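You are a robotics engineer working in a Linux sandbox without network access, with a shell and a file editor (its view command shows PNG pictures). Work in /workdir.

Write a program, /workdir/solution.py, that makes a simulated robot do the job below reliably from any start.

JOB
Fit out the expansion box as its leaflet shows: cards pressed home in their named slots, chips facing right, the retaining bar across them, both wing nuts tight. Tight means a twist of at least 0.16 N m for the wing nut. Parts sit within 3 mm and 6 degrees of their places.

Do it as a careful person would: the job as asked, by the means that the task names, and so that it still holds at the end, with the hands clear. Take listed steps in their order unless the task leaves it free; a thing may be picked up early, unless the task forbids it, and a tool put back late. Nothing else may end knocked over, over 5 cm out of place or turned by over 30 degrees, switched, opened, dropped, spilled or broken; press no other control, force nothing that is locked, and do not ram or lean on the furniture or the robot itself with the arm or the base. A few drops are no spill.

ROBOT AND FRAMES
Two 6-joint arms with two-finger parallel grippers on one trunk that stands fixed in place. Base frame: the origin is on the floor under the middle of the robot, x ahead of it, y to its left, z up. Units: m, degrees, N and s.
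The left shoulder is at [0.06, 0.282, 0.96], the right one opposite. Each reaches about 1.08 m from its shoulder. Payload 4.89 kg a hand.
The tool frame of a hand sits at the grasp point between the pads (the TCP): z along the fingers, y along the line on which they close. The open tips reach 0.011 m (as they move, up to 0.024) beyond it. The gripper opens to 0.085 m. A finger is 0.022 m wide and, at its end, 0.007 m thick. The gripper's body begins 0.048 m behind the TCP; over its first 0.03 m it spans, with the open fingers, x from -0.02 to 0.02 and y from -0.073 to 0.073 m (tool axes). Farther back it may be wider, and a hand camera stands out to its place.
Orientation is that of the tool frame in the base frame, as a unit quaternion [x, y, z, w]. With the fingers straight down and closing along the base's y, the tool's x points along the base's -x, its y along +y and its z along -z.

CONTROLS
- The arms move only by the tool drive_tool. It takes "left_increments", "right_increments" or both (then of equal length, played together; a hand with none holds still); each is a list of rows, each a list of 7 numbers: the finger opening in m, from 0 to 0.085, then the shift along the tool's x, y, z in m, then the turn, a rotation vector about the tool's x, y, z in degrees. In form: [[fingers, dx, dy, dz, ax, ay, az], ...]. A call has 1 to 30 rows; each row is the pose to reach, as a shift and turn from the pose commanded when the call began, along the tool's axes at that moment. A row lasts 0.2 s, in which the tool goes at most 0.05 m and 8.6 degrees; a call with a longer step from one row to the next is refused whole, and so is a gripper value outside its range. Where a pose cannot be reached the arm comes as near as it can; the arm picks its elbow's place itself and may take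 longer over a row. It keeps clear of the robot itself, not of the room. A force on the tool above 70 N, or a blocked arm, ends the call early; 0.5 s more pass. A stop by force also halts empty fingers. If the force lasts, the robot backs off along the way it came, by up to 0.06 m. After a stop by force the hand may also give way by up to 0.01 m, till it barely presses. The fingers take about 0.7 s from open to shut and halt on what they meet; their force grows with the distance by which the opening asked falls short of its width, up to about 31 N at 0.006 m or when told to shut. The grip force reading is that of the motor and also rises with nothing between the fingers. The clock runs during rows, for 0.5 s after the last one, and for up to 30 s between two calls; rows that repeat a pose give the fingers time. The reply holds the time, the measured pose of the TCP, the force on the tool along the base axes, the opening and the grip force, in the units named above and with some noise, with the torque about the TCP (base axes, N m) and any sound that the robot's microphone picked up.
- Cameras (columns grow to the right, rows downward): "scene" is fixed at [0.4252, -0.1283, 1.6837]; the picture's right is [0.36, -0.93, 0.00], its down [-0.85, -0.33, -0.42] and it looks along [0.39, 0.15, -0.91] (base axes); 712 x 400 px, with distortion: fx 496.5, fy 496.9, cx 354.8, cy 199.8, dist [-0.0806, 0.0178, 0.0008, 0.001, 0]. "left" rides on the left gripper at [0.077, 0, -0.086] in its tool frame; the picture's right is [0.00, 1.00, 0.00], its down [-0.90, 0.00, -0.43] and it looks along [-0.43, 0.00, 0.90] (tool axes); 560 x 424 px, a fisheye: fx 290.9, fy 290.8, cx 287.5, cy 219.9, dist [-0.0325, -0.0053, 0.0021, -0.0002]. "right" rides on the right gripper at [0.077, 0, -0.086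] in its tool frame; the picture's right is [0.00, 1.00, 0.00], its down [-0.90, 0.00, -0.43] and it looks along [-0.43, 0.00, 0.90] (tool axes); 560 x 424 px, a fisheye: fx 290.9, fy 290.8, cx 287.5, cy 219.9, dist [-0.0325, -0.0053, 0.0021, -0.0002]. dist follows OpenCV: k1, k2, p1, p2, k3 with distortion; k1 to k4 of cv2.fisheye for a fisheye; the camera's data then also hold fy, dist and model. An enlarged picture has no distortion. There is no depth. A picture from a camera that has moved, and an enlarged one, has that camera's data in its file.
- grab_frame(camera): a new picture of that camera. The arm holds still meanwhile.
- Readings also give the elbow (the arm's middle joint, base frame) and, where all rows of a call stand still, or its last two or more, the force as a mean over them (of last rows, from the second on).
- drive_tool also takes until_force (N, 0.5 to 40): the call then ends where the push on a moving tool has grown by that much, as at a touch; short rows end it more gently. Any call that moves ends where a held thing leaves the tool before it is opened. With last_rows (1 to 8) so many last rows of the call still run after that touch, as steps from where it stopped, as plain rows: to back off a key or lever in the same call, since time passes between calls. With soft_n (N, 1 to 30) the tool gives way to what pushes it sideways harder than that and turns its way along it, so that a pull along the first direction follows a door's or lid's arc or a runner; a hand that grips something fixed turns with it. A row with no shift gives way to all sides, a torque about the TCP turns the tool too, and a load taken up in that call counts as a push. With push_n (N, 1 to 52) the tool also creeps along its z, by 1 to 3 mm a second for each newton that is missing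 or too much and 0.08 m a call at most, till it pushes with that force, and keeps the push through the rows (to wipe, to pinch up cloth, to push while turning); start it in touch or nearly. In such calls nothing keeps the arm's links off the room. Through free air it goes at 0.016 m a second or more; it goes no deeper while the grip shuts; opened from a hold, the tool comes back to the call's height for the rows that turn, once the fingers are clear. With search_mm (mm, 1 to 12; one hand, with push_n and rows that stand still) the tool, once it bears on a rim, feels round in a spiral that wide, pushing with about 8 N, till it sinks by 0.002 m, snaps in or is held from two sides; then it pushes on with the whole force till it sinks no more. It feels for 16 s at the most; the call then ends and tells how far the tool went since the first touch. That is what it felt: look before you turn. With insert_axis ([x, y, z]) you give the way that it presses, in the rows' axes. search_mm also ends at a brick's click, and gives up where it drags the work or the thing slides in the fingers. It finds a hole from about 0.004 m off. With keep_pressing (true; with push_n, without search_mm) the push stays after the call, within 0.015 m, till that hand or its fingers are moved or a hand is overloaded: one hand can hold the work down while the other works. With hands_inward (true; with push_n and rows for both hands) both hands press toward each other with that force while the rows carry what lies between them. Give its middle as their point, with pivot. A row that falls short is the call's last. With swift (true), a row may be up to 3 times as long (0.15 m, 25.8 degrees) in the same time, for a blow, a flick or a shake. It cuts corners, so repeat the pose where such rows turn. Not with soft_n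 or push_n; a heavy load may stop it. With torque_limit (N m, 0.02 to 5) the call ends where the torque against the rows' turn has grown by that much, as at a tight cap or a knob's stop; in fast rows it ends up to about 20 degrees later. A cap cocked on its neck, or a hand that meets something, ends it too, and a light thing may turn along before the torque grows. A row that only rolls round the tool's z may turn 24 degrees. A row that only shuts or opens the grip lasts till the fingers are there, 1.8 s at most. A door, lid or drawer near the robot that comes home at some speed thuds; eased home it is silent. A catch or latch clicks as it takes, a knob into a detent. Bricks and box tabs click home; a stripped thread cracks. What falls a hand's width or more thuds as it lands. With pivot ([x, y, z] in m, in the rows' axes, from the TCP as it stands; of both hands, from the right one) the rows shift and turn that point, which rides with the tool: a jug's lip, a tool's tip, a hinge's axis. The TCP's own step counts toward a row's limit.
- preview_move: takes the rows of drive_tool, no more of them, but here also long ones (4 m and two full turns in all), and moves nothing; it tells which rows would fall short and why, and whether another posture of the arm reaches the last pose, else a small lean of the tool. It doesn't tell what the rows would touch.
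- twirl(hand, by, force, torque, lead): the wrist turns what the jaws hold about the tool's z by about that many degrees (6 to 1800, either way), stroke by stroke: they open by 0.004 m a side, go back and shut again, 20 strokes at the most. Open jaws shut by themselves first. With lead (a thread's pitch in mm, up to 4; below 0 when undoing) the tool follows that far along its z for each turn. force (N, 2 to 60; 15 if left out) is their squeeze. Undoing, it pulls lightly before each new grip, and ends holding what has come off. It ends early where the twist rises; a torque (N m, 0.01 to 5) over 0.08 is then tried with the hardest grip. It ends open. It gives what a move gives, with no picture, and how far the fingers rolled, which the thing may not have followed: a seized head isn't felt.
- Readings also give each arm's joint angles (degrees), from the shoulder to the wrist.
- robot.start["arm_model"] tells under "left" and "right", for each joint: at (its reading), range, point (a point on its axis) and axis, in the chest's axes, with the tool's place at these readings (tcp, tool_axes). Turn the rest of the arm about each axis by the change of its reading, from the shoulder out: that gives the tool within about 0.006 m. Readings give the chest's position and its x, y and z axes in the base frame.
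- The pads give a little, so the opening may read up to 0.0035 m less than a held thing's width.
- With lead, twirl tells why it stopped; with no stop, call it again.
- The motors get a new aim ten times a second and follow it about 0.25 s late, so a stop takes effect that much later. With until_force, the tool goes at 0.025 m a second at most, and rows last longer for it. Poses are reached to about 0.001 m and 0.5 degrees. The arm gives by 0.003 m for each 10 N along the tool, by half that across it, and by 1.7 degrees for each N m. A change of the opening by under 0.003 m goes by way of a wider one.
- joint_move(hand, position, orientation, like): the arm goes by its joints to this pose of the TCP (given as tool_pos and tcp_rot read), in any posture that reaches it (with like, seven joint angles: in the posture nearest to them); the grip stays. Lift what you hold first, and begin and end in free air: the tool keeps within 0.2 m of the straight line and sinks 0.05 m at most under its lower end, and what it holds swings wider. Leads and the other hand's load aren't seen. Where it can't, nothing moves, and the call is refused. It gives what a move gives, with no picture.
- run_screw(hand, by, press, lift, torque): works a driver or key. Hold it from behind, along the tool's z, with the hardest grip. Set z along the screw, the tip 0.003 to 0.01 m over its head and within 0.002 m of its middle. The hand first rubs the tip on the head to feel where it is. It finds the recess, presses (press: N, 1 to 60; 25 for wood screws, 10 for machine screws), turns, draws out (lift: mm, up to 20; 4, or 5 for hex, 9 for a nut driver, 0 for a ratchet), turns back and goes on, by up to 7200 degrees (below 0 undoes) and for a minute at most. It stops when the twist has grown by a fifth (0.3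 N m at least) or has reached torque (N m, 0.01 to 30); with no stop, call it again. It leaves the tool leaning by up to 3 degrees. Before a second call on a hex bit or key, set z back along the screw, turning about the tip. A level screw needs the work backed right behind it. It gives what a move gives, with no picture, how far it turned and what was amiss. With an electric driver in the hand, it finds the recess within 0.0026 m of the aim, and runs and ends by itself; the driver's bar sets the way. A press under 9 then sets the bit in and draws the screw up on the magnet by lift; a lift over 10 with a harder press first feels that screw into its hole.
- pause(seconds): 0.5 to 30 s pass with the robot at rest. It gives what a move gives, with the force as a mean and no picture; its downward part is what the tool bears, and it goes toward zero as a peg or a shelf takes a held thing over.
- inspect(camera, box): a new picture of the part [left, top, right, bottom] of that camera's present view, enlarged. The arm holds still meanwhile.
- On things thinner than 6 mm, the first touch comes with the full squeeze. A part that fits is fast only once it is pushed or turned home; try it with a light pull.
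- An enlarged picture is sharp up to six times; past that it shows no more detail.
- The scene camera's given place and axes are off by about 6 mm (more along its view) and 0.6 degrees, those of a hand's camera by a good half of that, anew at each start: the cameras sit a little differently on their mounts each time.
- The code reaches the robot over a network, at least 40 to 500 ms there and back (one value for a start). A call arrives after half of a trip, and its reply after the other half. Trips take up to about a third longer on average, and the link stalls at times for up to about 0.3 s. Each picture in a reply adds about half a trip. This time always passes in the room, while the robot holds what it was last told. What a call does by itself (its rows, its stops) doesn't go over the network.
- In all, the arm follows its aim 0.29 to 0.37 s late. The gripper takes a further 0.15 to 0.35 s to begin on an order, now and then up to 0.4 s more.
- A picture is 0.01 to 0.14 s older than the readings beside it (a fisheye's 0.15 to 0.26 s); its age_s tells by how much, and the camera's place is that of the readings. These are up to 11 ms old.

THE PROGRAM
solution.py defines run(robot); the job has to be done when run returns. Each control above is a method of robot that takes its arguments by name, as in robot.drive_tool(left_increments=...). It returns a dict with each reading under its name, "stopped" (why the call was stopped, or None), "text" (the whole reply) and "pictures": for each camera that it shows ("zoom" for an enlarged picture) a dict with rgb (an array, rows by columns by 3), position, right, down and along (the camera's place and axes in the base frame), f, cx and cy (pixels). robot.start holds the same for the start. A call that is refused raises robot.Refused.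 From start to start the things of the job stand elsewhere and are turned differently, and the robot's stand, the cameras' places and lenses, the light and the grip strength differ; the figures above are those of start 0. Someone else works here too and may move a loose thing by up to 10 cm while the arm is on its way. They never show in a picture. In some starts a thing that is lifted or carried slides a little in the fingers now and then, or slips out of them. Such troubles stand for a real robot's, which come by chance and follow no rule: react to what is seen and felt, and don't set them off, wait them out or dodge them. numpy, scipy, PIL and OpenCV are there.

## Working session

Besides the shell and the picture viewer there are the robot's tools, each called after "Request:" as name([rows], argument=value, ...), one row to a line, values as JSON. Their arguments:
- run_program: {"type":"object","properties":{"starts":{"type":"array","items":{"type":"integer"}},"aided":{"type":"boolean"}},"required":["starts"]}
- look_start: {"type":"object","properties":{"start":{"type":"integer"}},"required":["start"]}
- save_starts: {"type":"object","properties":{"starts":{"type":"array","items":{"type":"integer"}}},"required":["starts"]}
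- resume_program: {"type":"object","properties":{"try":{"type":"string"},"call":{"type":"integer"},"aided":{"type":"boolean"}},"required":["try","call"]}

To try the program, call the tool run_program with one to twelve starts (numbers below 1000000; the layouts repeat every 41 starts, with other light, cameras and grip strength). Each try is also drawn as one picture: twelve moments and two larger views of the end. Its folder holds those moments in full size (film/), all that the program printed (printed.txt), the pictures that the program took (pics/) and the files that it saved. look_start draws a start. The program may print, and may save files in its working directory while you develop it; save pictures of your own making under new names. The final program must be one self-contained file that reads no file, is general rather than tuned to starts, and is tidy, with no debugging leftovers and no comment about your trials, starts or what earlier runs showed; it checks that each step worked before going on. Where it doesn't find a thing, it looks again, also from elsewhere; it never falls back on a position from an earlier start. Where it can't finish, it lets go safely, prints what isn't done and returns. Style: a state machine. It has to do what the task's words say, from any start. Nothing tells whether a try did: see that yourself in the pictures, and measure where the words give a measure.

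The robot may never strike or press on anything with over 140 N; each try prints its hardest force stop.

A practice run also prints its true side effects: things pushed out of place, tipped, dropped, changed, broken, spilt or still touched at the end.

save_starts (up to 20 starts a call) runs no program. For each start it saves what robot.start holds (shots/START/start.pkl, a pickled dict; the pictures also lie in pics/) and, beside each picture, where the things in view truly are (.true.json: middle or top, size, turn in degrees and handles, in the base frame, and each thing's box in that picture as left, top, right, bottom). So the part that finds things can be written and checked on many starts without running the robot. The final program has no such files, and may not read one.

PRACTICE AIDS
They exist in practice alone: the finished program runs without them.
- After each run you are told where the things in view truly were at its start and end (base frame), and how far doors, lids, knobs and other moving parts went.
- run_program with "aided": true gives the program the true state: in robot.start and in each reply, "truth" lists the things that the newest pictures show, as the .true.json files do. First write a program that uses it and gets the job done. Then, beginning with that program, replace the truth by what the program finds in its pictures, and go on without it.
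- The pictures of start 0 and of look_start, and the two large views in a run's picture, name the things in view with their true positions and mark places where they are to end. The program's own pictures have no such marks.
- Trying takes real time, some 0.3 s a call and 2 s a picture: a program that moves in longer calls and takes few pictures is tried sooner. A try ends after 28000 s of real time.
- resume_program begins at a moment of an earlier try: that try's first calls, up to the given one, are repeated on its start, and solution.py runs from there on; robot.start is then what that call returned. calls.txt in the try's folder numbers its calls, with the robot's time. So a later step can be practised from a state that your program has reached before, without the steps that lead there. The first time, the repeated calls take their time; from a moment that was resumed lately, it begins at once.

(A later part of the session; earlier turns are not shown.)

```bash
cd /workdir/dev; cat src/f_find.py src/f_loose.py src/g_moves.py
```

```text
# --------------------------------------------------------------------------------- finding things

def places_at(points, yaws, rest=np.eye(4)):
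    """A pose, turned by each of the yaws and set at each of the points."""
    places = np.tile([level((0, 0, 0), yaw) @ rest for yaw in yaws], (len(points), 1, 1, 1))
    places[:, :, :3, 3] += np.reshape(points, (-1, 1, 3))
    return places.reshape(-1, 4, 4)


def seeds(view, colour, height, spacing, blockers=()):
    """Points at a height, spaced on a grid, where the view shows a colour."""
    rows, columns = np.nonzero(likeness(view.tints, colour, 0.6) > 0.55)
    points = view.at_height(np.c_[columns, rows], height)
    points = points[norm(points - view.eye, axis=1) < 0.9]
    points = points[np.unique(np.round(points[:, :2] / spacing) @ (1, 10000), return_index=True)[1]]
    return points[view.shows(points, blockers)] if len(points) else points


def hunt(view, model, places, spread, count=3):
    """Of many poses, the few that fit best and lie apart, each refined. Returns (misfit, pose), best first."""
    tolerance = 1.5 * spread[0]
    if len(model.spots):
        places = places[np.argsort(misfit(view, (), model.spots, places, tolerance))[:6000]]
    costs = misfit(view, model.edges, model.spots, places, tolerance)
    found = []
    while len(found) < count and len(places):
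        near = norm(places[:, :3, 3] - places[costs.argmin(), :3, 3], axis=1) < 0.02
        best, fits = narrow_down([(view, model.edges, model.spots)], places[near], spread, tolerance)
        found.append((fits[0], best[0]))
        places, costs = places[~near], costs[~near]
    return sorted(found, key=lambda option: option[0])


def hunt_box(view):
    points = seeds(view, GREEN, TABLE_HEIGHT + MAIN_BOARD, 0.006)
    places = places_at(points, range(0, 360, 5), pose((0.018, 0, -MAIN_BOARD)))
    return hunt(view, BOX, places, (0.004, 0.004, 0.004, 0, 0, 3))


def hunt_card(view, card, table, blockers):
    points = seeds(view, card.spots[0, 1], table + CARD_IN_HOLDER, 0.004, blockers)
    return hunt(view, card, places_at(points, range(0, 180, 6), pose((0.0045, 0, 0))), (0.003, 0.003, 0.001, 0, 0, 3))


def hunt_bar(view, bar, table, blockers):
    flanks = patch(WOOD, np.linspace(-0.12, 0.12, 9), (-0.02, 0.02), -BAR_THICKNESS)
    points = seeds(view, STEEL, table + BAR_ON_REST, 0.007, blockers)
    return hunt(view, replace(bar, spots=np.concatenate([bar.spots, flanks])), places_at(points, range(0, 180, 3)),
                (0.004, 0.004, 0.001, 0, 0, 1.5), 2)


def hunt_specks(view, table, blockers):
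    """Small steel things on the wood. Returns (misfit, pose) like the other hunts, but with no turn."""
    steel = np.uint8(likeness(view.tints, STEEL, 0.6) > 0.45)
    count, labels, _, middles = cv2.connectedComponentsWithStats(cv2.dilate(steel, np.ones((5, 5))))
    areas = np.bincount(labels[steel > 0], minlength=count)
    found = []
    for point, area in zip(view.at_height(middles[1:], table + HUB_HEIGHT), areas[1:]):
        area = area * (norm(point - view.eye) / view.lens["f"]) ** 2
        if 1e-5 < area < 5e-4 and norm(point - view.eye) < 0.8 and view.shows(point[None], blockers)[0]:
            wood = view.match(point + [0.026 * direction(yaw) for yaw in range(0, 360, 15)], WOOD, ())
            found.append((1 - wood.sum() / 24 * min(area / 6e-5, 1), pose(point - UP * HUB_HEIGHT)))
    return sorted(found, key=lambda option: option[0])[:4]


def hunt_nut(view, nut, point):
    grid = [point + (x, y, 0) for x, y in itertools.product(np.linspace(-0.018, 0.018, 19), repeat=2)]
    return hunt(view, nut, places_at(grid, range(0, 180, 10)), (0.0012, 0.0012, 0, 0, 0, 5), 1)


def triangulate(views):
    """Points in space for the corners that the first view shares with the others."""
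    greys = [cv2.cvtColor(view.lens["rgb"], cv2.COLOR_RGB2GRAY) for view in views]
    tracks = [cv2.goodFeaturesToTrack(greys[0], 2000, 0.005, 4)[:, 0]]
    rough = views[0].eye + 0.45 * views[0].rays(tracks[0])
    for view, grey in zip(views[1:], greys[1:]):
        tracks.append(cv2.calcOpticalFlowPyrLK(greys[0], grey, tracks[0], np.float32(view.pixels(rough)),
                                               winSize=(13, 13), maxLevel=2, flags=cv2.OPTFLOW_USE_INITIAL_FLOW)[0])
    rays = [view.rays(track) for view, track in zip(views, tracks)]
    across = [np.eye(3) - ray[:, :, None] * ray[:, None] for ray in rays]
    points = (inv(sum(across) + 1e-9 * np.eye(3)) @ sum(a @ view.eye for a, view in zip(across, views))[..., None])[..., 0]
    misses = np.max([norm(view.pixels(points) - track, axis=1) for view, track in zip(views, tracks)], axis=0)
    return points[(misses < 0.7) & views[0].shows(points)]


def find_leaflet(views, box):
    """The leaflet's pose (origin under its middle, z up, y away from the robot), its half width, and
    its top edge (how far back, how high); None if the views show no board that stands up."""
    points = triangulate(views) - box[:3, 3]
    points = points[(norm(points[:, :2], axis=1) < 0.48) & (points[:, 2] > 0.04) & (points[:, 2] < 0.5)]
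    if len(points) < 40:
        return None
    trios = points[np.random.default_rng(0).integers(len(points), size=(3, 1000))]
    normals = np.cross(trios[1] - trios[0], trios[2] - trios[0])
    normals /= norm(normals, axis=1, keepdims=True) + 1e-12
    near = (np.abs(((points[:, None] - trios[0]) * normals).sum(2)) < 0.008) & (np.abs(normals[:, 2]) < 0.7) \
        & (norm(normals, axis=1) > 0.5)
    board = points[near[:, near.sum(0).argmax()]]
    if len(board) < 40 or np.ptp(board[:, 2]) < 0.1:
        return None
    normal = np.linalg.svd(board - board.mean(0), full_matrices=False)[2][2]
    frame = level((0, 0, 0), heading(normal * np.sign(normal @ direction(heading(box[:3, 3])))) - 90)
    x, y, z = put(inv(frame), board).T
    slope, foot = np.polyfit(z, y, 1)
    left, right = np.sort(x)[[1, -2]]
    top = np.sort(z)[-2] + 0.012
    return pose(box[:3, 3]) @ frame @ pose(((left + right) / 2, foot, 0)), (right - left) / 2 + 0.015, slope * top, top


def find_back_edge(views, leaflet, blockers):
    """The middle of the table's back edge, as a pose with y away from the robot; None if it is not seen."""
    xs, ys = np.arange(-0.6, 0.6, 0.01), np.arange(0.02, 0.2, 0.002)
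    grid, marks = put(leaflet, patch(WOOD, xs, ys, 0)[:, 0]), []
    for view in views:
        warmth = view.tints[view.index(view.pixels(grid))] @ (1, 0, -1)
        for x, row in zip(xs, np.where(view.shows(grid, blockers), warmth, np.nan).reshape(len(xs), -1)):
            fall = np.nan_to_num(np.convolve(row, np.repeat((-1, 1), 8) / 8, "valid"))
            marks += [(x, ys[fall.argmax() + 8])] * int(fall.max() > 0.08)
    if len(marks) < 30:
        return None
    x, y = np.transpose(marks)
    slope, offset = max(itertools.product(np.linspace(-0.1, 0.1, 41), ys),
                        key=lambda line: np.exp(-((y - line[0] * x - line[1]) / 0.004) ** 2).sum())
    return leaflet @ level((0, offset, 0), np.degrees(slope))


def white_balance(views, box):
    """Gains that turn the cream of the box's ledge white."""
    ledge = put(box, patch(STEEL, (-0.108, -0.1, 0.1, 0.108), (-0.074, -0.068), RIM)[:, 0])
    cream = np.median(np.vstack([view.colours(view.pixels(ledge)[None])[0][view.shows(ledge)] for view in views]), 0)
    return np.float32(cream.mean() / cream)


def chip_side(views, place, blockers):
    """Above 0 where the chips of a card face its +x, below 0 where they face away: they make a face busy."""
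    votes = 0.0
    for view in views:
        eye = put(inv(place), view.eye) + 0.04 * UP
        face = put(place, [(np.sign(eye[0]) * 0.001, y, z) for y in np.linspace(-0.042, 0.042, 40)
                           for z in np.linspace(-0.06, -0.022, 20)])
        pixels, seen = view.pixels(face), view.shows(face, [(place, CARD_SOLIDS), *blockers])
        levels = np.where(seen, np.log(view.colours(pixels[None])[0].sum(1) + 10), np.nan).reshape(40, 20)
        steps = np.abs(np.r_[np.diff(levels, axis=0).ravel(), np.diff(levels, axis=1).ravel()])
        if abs(eye[0]) > 0.18 * norm(eye) and np.isfinite(steps).sum() > 300:
            edgy = max((view.edge_gaps.min(0)[view.index(pixels[seen])] < 1.5).mean(), 0.1)
            votes += np.sign(eye[0]) * (np.log(np.nanpercentile(steps, 75) / 0.11) + np.log(edgy / 0.23))
    return votes


# ------------------------------------------------------------------------- finding what has fallen

# Ways to lie on the table in which steel shows little of itself: model, roll, and how far to search round a rough fit.
FAINT_RESTS = {BAR: [(LOOSE_BAR, 0, 0.015, 2), (BAR_ON_EDGE, 90, 0.015, 2)], NUT: [(LOOSE_NUT, 180, 0.006, 90)]}


class Clue:
    """What a view says about where a part of some colour may be, given the things that are known.
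    Of those, look-alikes may show that colour themselves."""

    def __init__(self, view, colour, things, lookalikes):
        self.view = view
        rows, columns = np.mgrid[2:view.size[1]:4, 2:view.size[0]:4]
        rays = view.rays(np.c_[columns.ravel(), rows.ravel()])
        self.depth, lookalike = (
            cv2.resize(np.min([entry(put(inv(frame), view.eye), rays @ frame[:3, :3], solids)
                               for frame, solids in group], axis=0).reshape(rows.shape),
                       tuple(view.size), interpolation=cv2.INTER_NEAREST)
            for group in ([*view.hands, *things, *lookalikes], lookalikes))
        if colour == STEEL:
            sure = np.zeros(self.depth.shape, bool)
            likely = (likeness(view.tints, STEEL, 0.6) > 0.45) & (view.image.mean(2) > 0.55 * np.median(view.image))
        else:
            hue = np.divide(colour, norm(colour))
            strength = view.tints @ hue * (view.tints @ hue > 0.79 * norm(view.tints, axis=2))
            sure, likely = (cv2.morphologyEx(np.uint8(cv2.medianBlur(np.float32(strength), 5) > least), cv2.MORPH_CLOSE, np.ones((15, 15))) > 0
                            for least in (1.0 * norm(colour), max(0.4 * norm(colour), 1.75 * hue @ WOOD)))
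        self.support = np.float32(np.where(sure | likely & (lookalike > self.depth), 1, np.where(likely, 0.1, -0.6)))

    def blobs(self, area):
        """Where the colour shows on at least a tenth of an area: points on what is behind, the nearest in size first."""
        mask = cv2.morphologyEx(np.uint8((self.support == 1) & (self.depth > 0.17) & (self.depth < 0.8)),
                                cv2.MORPH_OPEN, np.ones((3, 3)))
        count, labels = cv2.connectedComponents(cv2.dilate(mask, np.ones((15, 15))))
        found = []
        for label in range(1, count):
            rows, columns = np.nonzero((labels == label) & (mask > 0))
            depth = np.percentile(self.depth[rows, columns], 20)
            share = len(rows) * (depth / self.view.lens["f"]) ** 2 / area
            if 0.1 < share < 3:
                ray = self.view.rays(np.array([[columns.mean(), rows.mean()]]))[0]
                found.append((abs(np.log(share / 0.7)), self.view.eye + depth * ray))
        return [point for _, point in sorted(found, key=lambda option: option[0])]

    def backing(self, points):
        """Up to 1 where points (in the camera's frame) show the colour, 0 where hidden, else below 0."""
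        pixels = project(self.view.lens, points)
        index = self.view.index(pixels)
        return self.support[index] * (self.view.inside(pixels) & (norm(points, axis=-1) < self.depth[index] + 0.003))

    def cover(self, grains, places):
        """For each of many poses, the solid angle that it accounts for, less that which speaks against it."""
        local = (inv(self.view.camera) @ places).astype(np.float32)
        points = np.float32(grains[:, 0]) @ local[:, :3, :3].transpose(0, 2, 1) + local[:, None, :3, 3]
        middles = points.mean(1, keepdims=True)
        sights = np.abs(middles @ local[:, :3, :3])[:, 0] / norm(middles, axis=2) ** 3
        return (self.backing(points) * (sights @ grains[:, 1].T)).sum(1)


def hunt_loose(clues, shape, point, reach):
    """Poses near a point, turned any way, that account for what the clues show; the best first."""
    generator = np.random.default_rng(0)
    size, back = shape.radius, pose(-shape.middle)
    points = point + generator.uniform(-reach, reach, (60000, 3))
    points = points[np.argsort(-sum(clue.backing(put(inv(clue.view.camera), points)) for clue in clues))[:1500]]
    places = np.tile(np.eye(4), (24000, 1, 1))
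    places[:, :3, :3] = Rotation.random(len(places), random_state=0).as_matrix()
    places[:, :3, 3] = np.resize(points, (len(places), 3))

    def worth(places, tolerance=None):
        total = sum(clue.cover(shape.grains, places @ back) * norm(point - clue.view.eye) ** 2 for clue in clues) / shape.area
        return total - sum(misfit(clue.view, shape.loose.edges, (), places @ back, tolerance) for clue in clues if tolerance)

    def apart(places, worths, count):
        marks, kept = 0.7 * size * places[:, :3, :3] + places[:, :3, 3:], []
        for k in np.argsort(-worths)[:2000]:
            if len(kept) < count and (np.abs(marks[kept] - marks[k]).max((1, 2)) > 0.12 * size).all():
                kept.append(k)
        return places[kept]

    places = apart(places, worth(places), 300)
    for step, (count, brood) in enumerate(((200, 16), (100, 20), (50, 30), (12, 40), (30, 40), (20, 50), (10, 70), (5, 90))):
        if step == 4:
            places = np.concatenate([places @ pose(turn=turn) for turn in 180 * np.vstack([np.zeros(3), np.eye(3)])])
        turn = (20, 14, 9, 6, 8, 5, 3, 1.5)[step]
        spread = (*np.radians(turn) * np.maximum(shape.half, min(size, 0.04)), turn, turn, turn)
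        young = np.concatenate([places, scatter(places, spread, brood * len(places), generator)])
        worths = worth(young, 0.003 if step >= 4 else None).reshape(-1, len(places))
        places = apart(young[worths.argmax(0) * len(places) + np.arange(len(places))], worths.max(0), count)
    return places @ back


def locate_loose(clues, shape, point, blockers, table):
    """The best fit of a part that lies anyhow near a point: how far the views bear it out, and its pose."""
    views = [clue.view for clue in clues]

    def rated(guess, model=shape.loose, spread=(*np.maximum(shape.half / 12, 0.003), *[0.2 / shape.radius + 1] * 3)):
        place, share = locate(views, model, guess, spread, blockers)
        cover = np.mean([clue.cover(shape.grains, place[None])[0] * norm(point - clue.view.eye) ** 2 for clue in clues])
        if cover < 0.06 * shape.area or put(place, shape.points)[:, 2].min() < table - 0.004:
            return 0.0, place
        if shape is CARD:
            share += 0.03 * np.clip(chip_side(views, place, blockers), -2, 2)
        if shape is BAR:
            share *= min(bar_ends(views, model, place, blockers) / 0.44, 1)
        return share + shape.loose.trust - model.trust, place

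    options = [rated(guess) for guess in hunt_loose(clues, shape, point, shape.radius + 0.02)]
    best = max(options, key=lambda option: option[0])[1]
    options += [rated(best @ level((0, 0, 0), yaw)) for yaw in (0, 180)]
    for model, roll, shift, turn in FAINT_RESTS.get(shape, ()):
        guess = level((0, 0, 0), heading(best[:3, 0])) @ pose(turn=(roll, 0, 0)) @ pose(-shape.middle)
        guess = shifted(guess, (*put(best, shape.middle)[:2], table - put(guess, shape.loose.edges[:, 0])[:, 2].min()))
        options.append(rated(guess, model, sliding(guess, shift, turn)))
    share, place = max(options, key=lambda option: option[0])
    if shape is BAR and tilt(place) > 100:
        place = place @ pose((0, 0, -BAR_THICKNESS), (180, 0, 0))
    return share, place


# -------------------------------------------------------------------------------- getting about

LEAST_SLACK = 0.008


class Workplace:
    """What stands where, and how the arms get about in it."""

    def __init__(self, robot):
        self.arms = [Arm(robot, name) for name in SIDES]
        self.arms[0].partner, self.arms[1].partner = self.arms[::-1]
        self.arm = self.arms[0]         # the one at work; the other is parked
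        self.parts = parts_in_order()
        self.box = None
        self.wall = None                # origin on the table's back edge, x to the right along it
        self.backdrop = []              # pose and solids of the leaflet and the wall
        self.stands = []                # pose and solids of the card holder and the bar's rest

    @property
    def table(self):
        return TABLE_HEIGHT if self.box is None else self.box[2, 3]

    def standing(self, but=None):
        """Pose and solids of the box, the stands and the parts that lie somewhere."""
        things = [] if self.box is None else [(self.box, BOX_SOLIDS), *self.stands]
        for part in self.parts:
            place = self.box @ part.seat if part.seated else part.pose
            if place is not None and part is not but and all(arm.load is not part for arm in self.arms):
                things.append((place, part.shape.solids))
        return things

    def obstacles(self, but=None):
        return np.vstack([put(place, shell(solids)) for place, solids in [*self.standing(but), (self.box, TUB_SOLIDS)]])

    def room(self, arm, tool, opening, cargo=NO_POINTS):
        """How far hand, cargo (points in the tool's frame), wrist and forearm are from the leaflet and the wall."""
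        bodies = (put(tool, np.vstack([hand_points(opening), cargo])), 0), (arm.posture(tool).links, LINK_RADIUS)
        return min((distance(put(inv(frame), points), solids, 0.05 + radius) - radius
                    for frame, solids in self.backdrop for points, radius in bodies), default=np.inf)

    def raised(self, arm, tool, opening, cargo=NO_POINTS):
        """The pose, lifted until wrist, hand and cargo pass over everything low."""
        top = max([place[2, 3] + (solids * place[2, :3]).max(1).sum(1).max() for place, solids in self.standing()],
                  default=self.table + 0.3)
        top += 0.012 + 0.01 * bool(len(cargo)) + 0.03 * any(part.lost is not None for part in self.parts)
        lowest = min(put(tool, np.vstack([hand_points(opening), cargo]))[:, 2].min(),
                     arm.posture(tool).links[:, 2].min() - LINK_RADIUS)
        return shifted(tool, UP * max(0, top - lowest))

    def within_reach(self, arm, tool, slack=0.03, room=0.035, cargo=NO_POINTS):
        """The pose, moved from or toward the shoulder until the arm can take it, clear of the backdrop."""
        step = 0.008 * direction(heading(tool[:3, 3] - arm.shoulder))
        for _ in range(70):
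            if not arm.posture(tool).folded:
                break
            tool = shifted(tool, step)
        for _ in range(70):
            if arm.posture(tool).slack >= slack and self.room(arm, tool, arm.opening, cargo) >= room \
                    or arm.posture(shifted(tool, -step)).folded:
                break
            tool = shifted(tool, -step)
        return tool

    def travel(self, arm, goal, opening=None):
        """Up, across and down to a pose; the wrist turns the way that keeps it within its range."""
        cargo = arm.cargo()
        wide = max(arm.width, opening or 0)
        start, end = self.raised(arm, arm.aim, wide, cargo), self.raised(arm, goal, wide, cargo)
        before, after = arm.posture(start), arm.posture(end)
        yaw = (after.swing - after.roll) - (before.swing - before.roll)
        unwound = turned(end, end[:3, 3], -yaw * UP)
        way = []
        for share in np.linspace(0, 1, int(max(norm(end[:3, 3] - start[:3, 3]) / 0.035, abs(yaw) / 7.5)) + 2):
            tool = between(start, unwound, share)
            tool = self.raised(arm, turned(tool, tool[:3, 3], share * yaw * UP), wide, cargo)
            way.append(self.within_reach(arm, tool, cargo=cargo))
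        start, end = (self.within_reach(arm, tool, LEAST_SLACK / 2, 0) for tool in (start, end))
        if opening is not None:
            if norm(start - arm.aim) > 0.005:
                arm.move(start, rest=0)
            arm.opening = opening
        arm.move(start, *way, end, goal)

    def park(self, arm):
        """Out of the other arm's way, with the camera on the box."""
        middle = np.array([1.0, 0, 0]) if self.box is None else self.box[:3, 3]
        points = [arm.shoulder + 0.44 * direction(swing * arm.side) + 0.16 * UP for swing in range(0, 121, 15)]
        point = next(point for point in points if norm((point - middle)[:2]) > 0.42
                     and arm.side * (heading(point) - heading(middle)) > 25)
        place = tool_pose(point, heading(middle - point), 25)
        if norm(place - arm.aim) > 0.03:
            self.travel(arm, place, None if arm.load else WIDE_OPEN)

    def use(self, arm):
        if arm is not self.arm:
            self.park(self.arm)
            self.arm = arm
        return arm

    def nearest_arm(self, point):
        return min(self.arms, key=lambda arm: norm(point - arm.shoulder) - 0.12 * (arm is self.arm))

    def look_at(self, arm, point, away, turn=0.0, lean=0, aside=0.0):
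        """Aims a hand's camera at a point from so far away, as nearly as reach and room allow."""
        yaw = heading(point - arm.shoulder) + turn
        for lean in range(lean, lean - 45, -4):
            back = np.radians(lean + 18)
            eye = point + away * (np.cos(back) * UP - np.sin(back) * direction(yaw)) + aside * direction(yaw + 90)
            tool = tool_pose(eye, yaw, lean) @ pose(-CAMERA_MOUNT[:3, 3])
            if not arm.posture(tool).folded and (eye - arm.shoulder) @ direction(yaw) > 0.25:
                break
        self.travel(arm, self.within_reach(arm, self.raised(arm, tool, WIDE_OPEN, arm.cargo())),
                    None if arm.load else WIDE_OPEN)
```

```bash
cd /workdir/dev; cat src/h_looks.py src/i_plans.py
```

```text
# -------------------------------------------------------------------------------------- looking

CALIBRATION_VIEWS = ((0.26, 0, 0), (0.25, 70, 0), (0.27, 45, 25), (0.27, -45, 25), (0.25, -70, 0), (0.2, 0, -12))
BOX_RIM = corners([block(0.115, (-0.08, 0.063), RIM * np.ones(2))])


class Lookout(Workplace):
    """Finds and measures things with the hands' cameras."""

    def blockers(self, but=None):
        """Whatever may hide something from a camera, apart from the hands. The box comes first."""
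        loads = [(arm.tool @ arm.held, arm.load.shape.solids) for arm in self.arms if arm.load and arm.load is not but]
        return [*self.standing(but), *self.backdrop, *loads]

    def box_near(self, point):
        """The box's pose, if a look at a point shows it."""
        arm = self.use(self.nearest_arm(point))
        self.look_at(arm, point, 0.5, lean=10)
        return next((place for cost, place in hunt_box(arm.whole_view()) if cost < 0.48), None)

    def leaflet_views(self, arm, away):
        """Three pictures side by side of what is behind the box, the middle one first."""
        point = self.box[:3, 3] + 0.12 * UP + 0.1 * direction(heading(self.box[:3, 3]))
        views = []
        for aside in (-0.06, 0, 0.06):
            self.look_at(arm, point, away, lean=30, aside=aside)
            views.append(arm.whole_view())
        return [views[1], views[0], views[2]]

    def fence_off(self, views):
        """Measures the leaflet and the wall, which is taken to begin at the table's back edge."""
        found = find_leaflet(views, self.box)
        if found is None:
            raise Trouble("the leaflet is not to be seen")
        leaflet, half, back, top = found
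        board = (leaflet @ pose(turn=(-np.degrees(np.arctan2(back, top)), 0, 0)),
                 [block(half + 0.006, (-0.008, 0.03), (0, np.hypot(back, top) + 0.006))])
        self.wall = find_back_edge(views, leaflet, [board])
        if self.wall is None:
            self.wall = leaflet @ pose((0, back + 0.035, 0))
        self.backdrop = [board, (self.wall, [block(2, (0, 2), 1)])]

    def calibrate(self, arm):
        """Takes an arm into use; the first time, measures its camera's seat and colours on the box."""
        self.use(arm)
        if not arm.calibrated:
            views = []
            for away, turn, lean in CALIBRATION_VIEWS:
                self.look_at(arm, put(self.box, UP * RIM), away, turn, lean)
                views.append(arm.view(put(self.box, BOX_RIM)))
            self.box = calibrate_camera(views, self.box, self.blockers()[1:])
            arm.balance, arm.calibrated = arm.balance * white_balance(views, self.box), True
        return arm

    def measure_box(self, arm):
        """Measures the box anew. Returns whether it still stands where it stood."""
        before = self.box
        for away in (None, 0.25, 0.4):
            if away:
                self.look_at(arm, put(self.box, UP * RIM), away)
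            guesses = [place for _, place in hunt_box(arm.whole_view())[:1]] if away else [self.box]
            for guess in guesses:
                guess = level((*guess[:2, 3], self.table), heading(guess[:3, 0]))
                place, share = locate([arm.view(put(guess, BOX_RIM))], BOX, guess, (0.006, 0.006, 0.0003, 0, 0, 2),
                                      self.blockers()[1:])
                if share > BOX.trust:
                    self.box = place
                    return not away and norm((place - before)[:3, 3]) < 0.005
        raise Trouble("the box is not to be seen")

    def measure(self, arm, part, guess, spread, more_views=()):
        """The part's pose, if the camera shows it near a guess."""
        model = part.model if tilt(guess) < 15 else part.shape.loose
        view = arm.view(put(guess, part.shape.points), max(0.01, *spread[:3]))
        for views, trust in [([*more_views, view], 0.85)] * len(more_views) + [([view], 1)]:
            place, share = locate(views, model, guess, spread, self.blockers(part))
            if share > trust * model.trust:
                return place

    def side_views(self, points):
        """The parked hand's view of points near the box, set right by the box in the same picture."""
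        if norm((points.mean(0) - self.box[:3, 3])) > 0.25:
            return []
        view = self.arm.partner.view(np.vstack([put(self.box, BOX_RIM), points]))
        place, share = locate([view], BOX, self.box, (0.012, 0.012, 0.012, 0.4, 0.4, 0.4), self.blockers()[1:])
        view.tool = self.box @ inv(place) @ view.tool
        return [view] if share > BOX.trust else []

    def measure_held(self, arm, more_views=None):
        """Measures how the part sits in the fingers, and returns by how much that has changed.
        A card shows its tilt only to the other hand's camera."""
        part, before = arm.load, arm.cargo()
        arm.come_to_rest()
        if more_views is None:
            more_views = self.side_views(put(arm.tool, before)) if part.shape is not NUT else []
        guess = arm.tool @ arm.held
        play = part.shape.play if tilt(guess) < 15 else (0.006, 0.006, 0.006, 6, 6, 6)
        for wider in (1, 2.5):
            seen = self.measure(arm, part, guess, np.multiply(play, wider), more_views)
            if seen is not None:
                arm.held = inv(arm.tool) @ seen
                return np.abs(arm.cargo() - before).max()
        arm.slipped = True
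        raise Trouble(f"the {part.name} is not to be seen in the {arm.name} hand")

    def search_points(self, part):
        """Where to look for a part: where it went missing or its like were seen, then along the table."""
        near = [part.lost] + [p.origin[:3, 3] for p in self.parts[::-1] if p.shape is part.shape and p.origin is not None]
        along = self.wall[:3, 0] * (1 if part.shape is CARD else -1)
        points = [point for point in near if point is not None][:1]
        points += [self.box[:3, 3] + step * along for step in (0.27, 0, -0.27, 0.42, -0.42)]
        return [np.r_[point[:2], self.table + 0.02] for point in points]

    def seen_in_box(self, arm, part, height):
        """The pose of a part, if it is in its place or within a height over it."""
        self.look_at(arm, put(self.box, part.seat[:3, 3]), 0.2)
        self.measure_box(arm)
        guess = shifted(self.box @ part.seat, UP * height / 2)
        if part.shape is NUT:
            return self.measure(arm, part, guess, (0.0015, 0.0015, height / 2, 6, 6, 90))
        if part.shape is BAR:
            return self.measure(arm, part, guess, (height / 4, height / 4, height, 200 * height, 300 * height, 1))
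        views = [arm.view(put(guess, corners(CARD_SOLIDS)), 0.02), self.face_view(arm, guess, 0.1)]
        spread = (0.002, 0.001 + height / 6, 0.002 + height / 2, 250 * height, 1 + 60 * height, 1)
        return self.read_card(arm, part, guess, spread, views)

    def search(self, part):
        """Looks for a part from one place after another; any likely sight of it gets a closer look."""
        seat = put(self.box, part.seat[:3, 3])
        if part.lost is not None and norm((part.lost - seat)[:2]) < 0.03:
            place = self.seen_in_box(self.calibrate(self.nearest_arm(seat)), part, part.shape.entry + 0.004)
            if place is not None:
                return place
        examined = []
        for point in self.search_points(part):
            arm = self.calibrate(self.nearest_arm(point))
            self.look_at(arm, point, 0.35)
            view = arm.view([point], 0.2)
            for sightings in (self.laid_out,) if part.lost is None else (self.fallen, self.laid_out):
                for examine, guess in sightings(view, part):
                    earlier = [spot for way, spot in examined if way == examine and norm(spot - guess[:3, 3]) < 0.02]
                    if self.is_free(part, guess) and len(earlier) < 1 + (part.lost is None):
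                        examined.append((examine, guess[:3, 3]))
                        place = examine(self.calibrate(self.nearest_arm(guess[:3, 3])), part, guess)
                        if place is not None and self.is_free(part, place):
                            return place

    def is_free(self, part, place):
        """Whether a place is over the table and not that of another such part."""
        x, y, _ = put(inv(self.wall), place[:3, 3])
        return abs(x) < 0.62 and -0.5 < y < 0 and all(
            norm((other.pose - place)[:3, 3]) > 0.012 for other in self.parts
            if other is not part and other.model is part.model and other.pose is not None)

    def laid_out(self, view, part):
        """Sightings of a part that stands as it is laid out: each a way to examine it and a guess of its pose."""
        screens = [(self.box, [block(0.115, (-0.08, 0.063), (0, STUD_TOP + 0.02))]), *self.backdrop]
        if part.shape is NUT:
            options, examine = hunt_specks(view, self.table, screens), self.examine_nut
        elif part.shape is BAR:
            options, examine = hunt_bar(view, part.model, self.table, screens), self.examine_bar
        else:
            options, examine = hunt_card(view, part.model, self.table, screens)[:2], self.examine_card
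        return [(examine, guess) for cost, guess in options if cost < 0.55]

    def fallen(self, view, part):
        """Sightings of a part that may lie anyhow."""
        points = self.clue(view, part).blobs(part.shape.area)[:5]
        if part.lost is not None:
            points.sort(key=lambda point: norm((point - part.lost)[:2]))
        return [(self.examine_fallen, pose(point)) for point in points[:3]]

    def clue(self, view, part):
        things = [*self.standing(part), (self.box, TUB_SOLIDS), (self.box, [block(2, 2, (-0.1, 0))])]
        lookalikes = [(self.box, BOX_SOLIDS), *self.backdrop] + [(self.box, TUB_SOLIDS)] * (part.colour == GREEN)
        if part.colour == STEEL:
            lookalikes = [(place, np.add(solids, block(0.003, 0.003, 0.002))) for place, solids in [*things[:-1], *self.backdrop]
                          if solids is not HOLDER_SOLIDS and solids is not REST_SOLIDS]
        return Clue(view, part.colour, things, lookalikes)

    def examine_fallen(self, arm, part, guess):
        shape, views = part.shape, []
        points, margin = guess[None, :3, 3], shape.radius + 0.025
        for stations in (((0, 0), (0, 0.09), (0, -0.09)), ((-30, 0.04), (20, -0.04))):
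            for lean, aside in stations:
                self.look_at(arm, points.mean(0), 0.24, lean=lean, aside=aside)
                views.append(arm.view(points, margin))
            share, place = locate_loose([self.clue(view, part) for view in views], shape, points.mean(0),
                                        self.blockers(part), self.table)
            if share > shape.loose.trust:
                return place
            if share < (0.2 if shape is BAR else 0.35):
                break
            points, margin = put(place, corners(shape.solids)), 0.03

    def face_view(self, arm, place, aside):
        """A view of an upright card from so far off its plane, on the arm's side of it if above 0."""
        toward = place[:3, 0] @ direction(heading(arm.shoulder - place[:3, 3]))
        self.look_at(arm, put(place, (np.copysign(1, toward) * aside - 0.06 * toward, 0, 0)), 0.2)
        return arm.view(put(place, corners(CARD_SOLIDS)), 0.02)

    def examine_card(self, arm, card, guess):
        view = self.face_view(arm, guess, 0.08)
        options = [place for _, place in hunt_card(view, card.model, self.table, self.backdrop)]
        guess = next((place for place in options if norm((place - guess)[:3, 3]) < 0.04), guess)
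        return self.read_card(arm, card, guess, (0.005, 0.006, 0.002, 3, 3, 4), [view])

    def read_card(self, arm, card, guess, spread, views):
        """The pose of an upright card, chips toward +x, or None. Adds views until it is clear where the chips are."""
        blockers = self.blockers(card)
        for aside in (None, -0.08, 0.14, -0.14):
            if aside:
                views.append(self.face_view(arm, guess, aside))
            place, share = locate(views, card.model, guess, spread, blockers)
            if share < card.model.trust:
                return None
            side = chip_side(views, place, blockers)
            if abs(side) > 0.5:
                return place @ level((0, 0, 0), 0 if side > 0 else 180)

    def examine_bar(self, arm, bar, guess):
        self.look_at(arm, guess[:3, 3], 0.25)
        views, blockers = [arm.view(put(guess, corners(BAR_SOLIDS)), 0.015)], self.blockers(bar)
        place, share = locate(views, bar.model, guess, (0.012, 0.006, 0.002, 1, 2, 3), blockers)
        if share > 0.88 * bar.model.trust and bar_ends(views, bar.model, place, blockers) > 0.52:
            return place

    def examine_nut(self, arm, nut, guess):
        """The pose of an upright nut, or None. A second view tells how high it stands."""
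        self.look_at(arm, guess[:3, 3], 0.22)
        views = [arm.view([guess[:3, 3]], 0.035)]
        guess = hunt_nut(views[0], nut.model, guess[:3, 3])[0][1]
        place, share = locate(views, nut.model, guess, (0.002, 0.002, 0.0005, 0, 0, 6))
        if share > nut.model.trust:
            self.look_at(arm, place[:3, 3], 0.22, aside=0.07 * arm.side)
            views.append(arm.view([place[:3, 3]], 0.035))
            place, share = locate(views, nut.model, place, (0.003, 0.003, 0.008, 0, 0, 3), self.blockers(nut))
        return place if share > nut.model.trust else None


# ------------------------------------------------------------------------------ choosing grasps

APPROACH = 0.05         # the last stretch to a part, which the fingers go along their own axis
STRADDLE = 0.015        # opening with which the pads clear a nut's hub and push its wings
AROUND = 0.044          # opening with which they pass round the wings
STROKE = 104.0          # how far the wrist turns to each side of its middle


def backed(tool, way):
    return tool @ pose((0, 0, -way))


def hand_gap(first, second):
    """How far apart two hands keep on one part while the second comes and the first goes."""
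    if not 45 < tilt(inv(first.tool) @ second.tool) < 155:
        return -1.0
    hand = np.vstack([hand_points(first.width), hand_points(first.opening)])
    other, gap = [*hand_solids(second.width), *hand_solids(second.opening)], 0.018
    for going, coming in ((0, 0), (0, 0.025), (0.025, 0)):
        if gap > 0:
            gap = distance(put(inv(backed(second.tool, coming)) @ backed(first.tool, going), hand), other, gap)
    return gap


def clearance(tool, links, opening, points):
    """The least distance from the hand, the wrist and the forearm to any of the points, up to 0.01."""
    local = put(inv(tool), points)
    near = (np.abs(local[:, 1]) < 0.085) & (np.abs(local[:, 0] - 0.024) < 0.086) & (local[:, 2] < 0.035)
    links = links[links[:, 2] < points[:, 2].max(initial=0) + LINK_RADIUS + 0.01]
    return min([distance(local[near], hand_solids(opening), 0.01)]
               + [norm(points - link, axis=1).min() - LINK_RADIUS for link in links])


class Planner(Lookout):
    """Weighs the ways to take a part up, to pass it from hand to hand and to set it in."""

    def ease(self, arm, tools, opening, low):
        """Up to 1.4: how well an arm stands at all these poses, clear of low points; -inf if it cannot."""
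        postures = [arm.posture(tool) for tool in tools]
        slack, roll = min(p.slack for p in postures), max(abs(p.roll) for p in postures)
        if slack < LEAST_SLACK or roll > ROLL_RANGE or any(p.folded or p.locked for p in postures):
            return -np.inf
        room = gap = np.inf
        for tool, p in zip(tools, postures):
            lowest = min(put(tool, hand_points(opening))[:, 2].min() + 0.002, p.links[:, 2].min() - LINK_RADIUS - 0.02)
            room = min(room, self.room(arm, tool, opening))
            gap = min(gap, lowest - self.table, clearance(tool, p.links, opening, low))
            if room < 0.003 or gap < 0.0005:
                return -np.inf
        return (min(slack / 0.04, 1) * 0.6 + min(room / 0.05, 1) * 0.4 + min(gap / 0.004, 1) * 0.4
                - max(0.012 - room, 0) * 80 - roll / 1000)

    def best_seat(self, arm, part, grasp, low):
        """The ease and the pose of the best way to set in a part that is held so."""
        shape, held, best = part.shape, inv(grasp.tool), (-np.inf, None)
        for yaw in shape.turns if grasp.firm else ():
            seat = self.box @ part.seat @ level((0, 0, 0), yaw)
            tools = [seat @ level(UP * shape.release, turn) @ grasp.tool for turn in shape.sweep]
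            if best[0] < 1.3 and np.ptp([arm.posture(tool).roll for tool in tools]) < 180:
                above = self.raised(arm, tools[0], grasp.width, put(held, shape.points))
                best = max(best, (self.ease(arm, [*tools, above], grasp.width + 0.006, low), seat),
                           key=lambda option: option[0])
        return best

    def choose_grasp(self, part):
        """The arm and grasp that serve best at both ends; else the best for taking the part up; else None."""
        shape, low, best = part.shape, self.obstacles(but=part), (-np.inf, None)
        around = np.vstack([low, put(part.pose, shell(shape.solids))])

        def options():
            yield from shape.grasps
            if best[0] < -1.6:
                yield from nut_pinches(part.pose) if shape is NUT else shape.makeshifts

        for grasp in options():
            tool = part.pose @ grasp.tool
            lean = 180 - tilt(tool)
            if lean > 65 or 1.4 - grasp.cost - lean / 40 - 3 * (not grasp.firm) <= best[0]:
                continue
            start = backed(tool, APPROACH)
            for arm in self.arms:
                cost = part.cost(grasp) + lean / 40 + 0.15 * (arm is not self.arm)
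                ease = self.ease(arm, [tool, backed(tool, 0.02), shifted(tool, UP * shape.lift)], grasp.opening, low)
                if ease - cost > best[0]:
                    ease = min(ease, self.ease(arm, [start, shifted(start, UP * 0.03)], grasp.opening, around))
                if ease - cost > best[0]:
                    score = max(min(ease, self.best_seat(arm, part, grasp, low)[0]), ease - 3) - cost
                    best = max(best, (score, (arm, grasp)), key=lambda option: option[0])
        return best[1]

    def free_spots(self, low):
        """Points of the table that lie among the things on it, but not close to any."""
        known = np.vstack([low, *(part.origin[:3, 3] for part in self.parts if part.origin is not None),
                           self.backdrop[0][0][:3, 3]])
        hull = cv2.convexHull(np.float32(known[:, :2]))
        grid = put(self.box, [(x, y, 0) for x, y in itertools.product(np.arange(-0.4, 0.41, 0.03), repeat=2)])
        return [point for point in grid if cv2.pointPolygonTest(hull, tuple(point[:2]), False) > 0
                and norm(low[:, :2] - point[:2], axis=1).min() > 0.04 and self.is_open(point)]

    def is_open(self, point):
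        return all(distance(put(inv(frame), [point]), solids, 1) > 0.05 for frame, solids in self.backdrop)

    def choose_spot(self, arm):
        """A pose in which to put a nut down for a better grasp, as nearly upright as the hand allows."""
        low, best = self.obstacles(), (-np.inf, None)
        outline = np.vstack([NUT_MODEL.edges[:, 0], put(inv(arm.held), hand_points(arm.grasp.opening))])
        spots = sorted(self.free_spots(low), key=lambda point: norm(point - self.box[:3, 3]))
        for lean, roll, yaw in itertools.product(range(0, 65, 4), (0, 180), range(0, 360, 30)):
            stance = tool_pose((0, 0, 0), yaw, lean) @ level((0, 0, 0), roll) @ arm.held
            heights, slant = put(stance, outline)[:, 2], tilt(stance)
            fall = heights[:len(NUT_MODEL.edges)].min() - heights.min()
            for point in spots if fall < 0.006 else ():
                cost = slant / 45 + 2 * (slant > 35) + lean / 60 + 150 * fall + 2 * norm(point - self.box[:3, 3])
                if 1.4 - cost > best[0]:
                    place = shifted(stance, point - UP * heights.min())
                    tool = place @ inv(arm.held)
                    ease = self.ease(arm, [tool, shifted(tool, UP * 0.04)], arm.grasp.opening, low)
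                    best = max(best, (ease - cost, place), key=lambda option: option[0])
        if best[1] is None:
            raise Trouble(f"there is no spot to put the {arm.load.name} down")
        return best[1]

    def choose_meeting(self, giver):
        """Where to hold a part out, and the grasp with which the other hand is to take it: one with which
        that hand can set it in, or else one that leaves room for such a grasp by the giver."""
        part, low, first = giver.load, self.obstacles(), giver.hold()

        @cache
        def final(arm, grasp):
            return self.best_seat(arm, part, grasp, low)[0] > -np.inf

        gaps = {grasp: hand_gap(first, grasp) for grasp in part.shape.grasps + part.shape.makeshifts[:500]}
        options = sorted((grasp for grasp in gaps if gaps[grasp] > 0.004), key=lambda grasp: (
            part.cost(grasp) - gaps[grasp] / 0.012 + abs(tilt(inv(first.tool) @ grasp.tool) - 90) / 90))
        at_once = (grasp for grasp in options if final(giver.partner, grasp))
        and_back = (grasp for grasp in options if any(
            final(giver, last) and hand_gap(grasp, last) > 0.004 for last in part.shape.grasps))
        for grasp in itertools.chain(at_once, and_back):
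            place = self.meeting_place(giver, first, grasp, low)
            if place is not None:
                return place, grasp
        raise Trouble(f"the hands cannot pass the {part.name}")

    def meeting_place(self, giver, first, second, low):
        """The best pose for a part between both hands: low, over the box, each hand from its own side."""
        taker, shape = giver.partner, giver.load.shape
        up, left = -first.tool[:3, 2] - second.tool[:3, 2], giver.side * (second.tool - first.tool)[:3, 2]
        frame = pose(shape.middle)
        frame[:3, :3] = np.transpose([axis / norm(axis) for axis in (np.cross(left, up), left, up)])
        best = (-np.inf, None)
        for share, lean, turn, roll in itertools.product((0, 0.3, 0.6, 1), (0, 25, 50), (0, 25, -25), (0, 25, -25)):
            cost = share + (lean + abs(turn) + abs(roll)) / 150
            if 1.4 - cost <= best[0]:
                continue
            point = self.box[:3, 3] + share * ((0.55, 0, self.table) - self.box[:3, 3])
            place = level(point, heading(point) + turn) @ pose(turn=(roll, -lean, 0)) @ inv(frame)
            for arm, grasp in ((giver, first), (taker, second)):
                place = self.raised(arm, place @ grasp.tool, grasp.opening, put(inv(grasp.tool), shape.points))
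                place = place @ inv(grasp.tool)
            place = shifted(place, UP * 0.02)
            tools = place @ first.tool, place @ second.tool
            links = giver.posture(tools[0]).links, taker.posture(tools[1]).links
            if norm(links[0][:, None] - links[1], axis=2).min() > 2 * LINK_RADIUS + 0.04:
                ease = min(self.ease(arm, [tool, backed(tool, 2 * APPROACH)], WIDE_OPEN, low)
                           for arm, tool in zip((giver, taker), tools))
                best = max(best, (ease - cost, place), key=lambda option: option[0])
        return best[1]

    def spinners(self, arm, point):
        """(ease, arm, pose) of ways to set the tool on a stud, leaning only if reach asks for it."""
        options = []
        for lean in (0, 3, 6, 9):
            tool = tool_pose(point + UP * 0.015 * np.radians(lean), heading(point - arm.shoulder), lean,
                             tip_depth(STRADDLE))
            for turn in (0, 45, -45):
                middle = tool @ level((0, 0, 0), turn - arm.posture(tool).roll)
                tools = [shifted(middle, UP * 0.02) @ level((0, 0, 0), roll)
                         for roll in np.linspace(-STROKE, STROKE, 7)]
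                ease = self.ease(arm, tools, AROUND, NO_POINTS)
                if ease > -np.inf:
                    options.append((ease - lean / 30 + 0.15 * (arm is self.arm), arm, middle))
        return options
```

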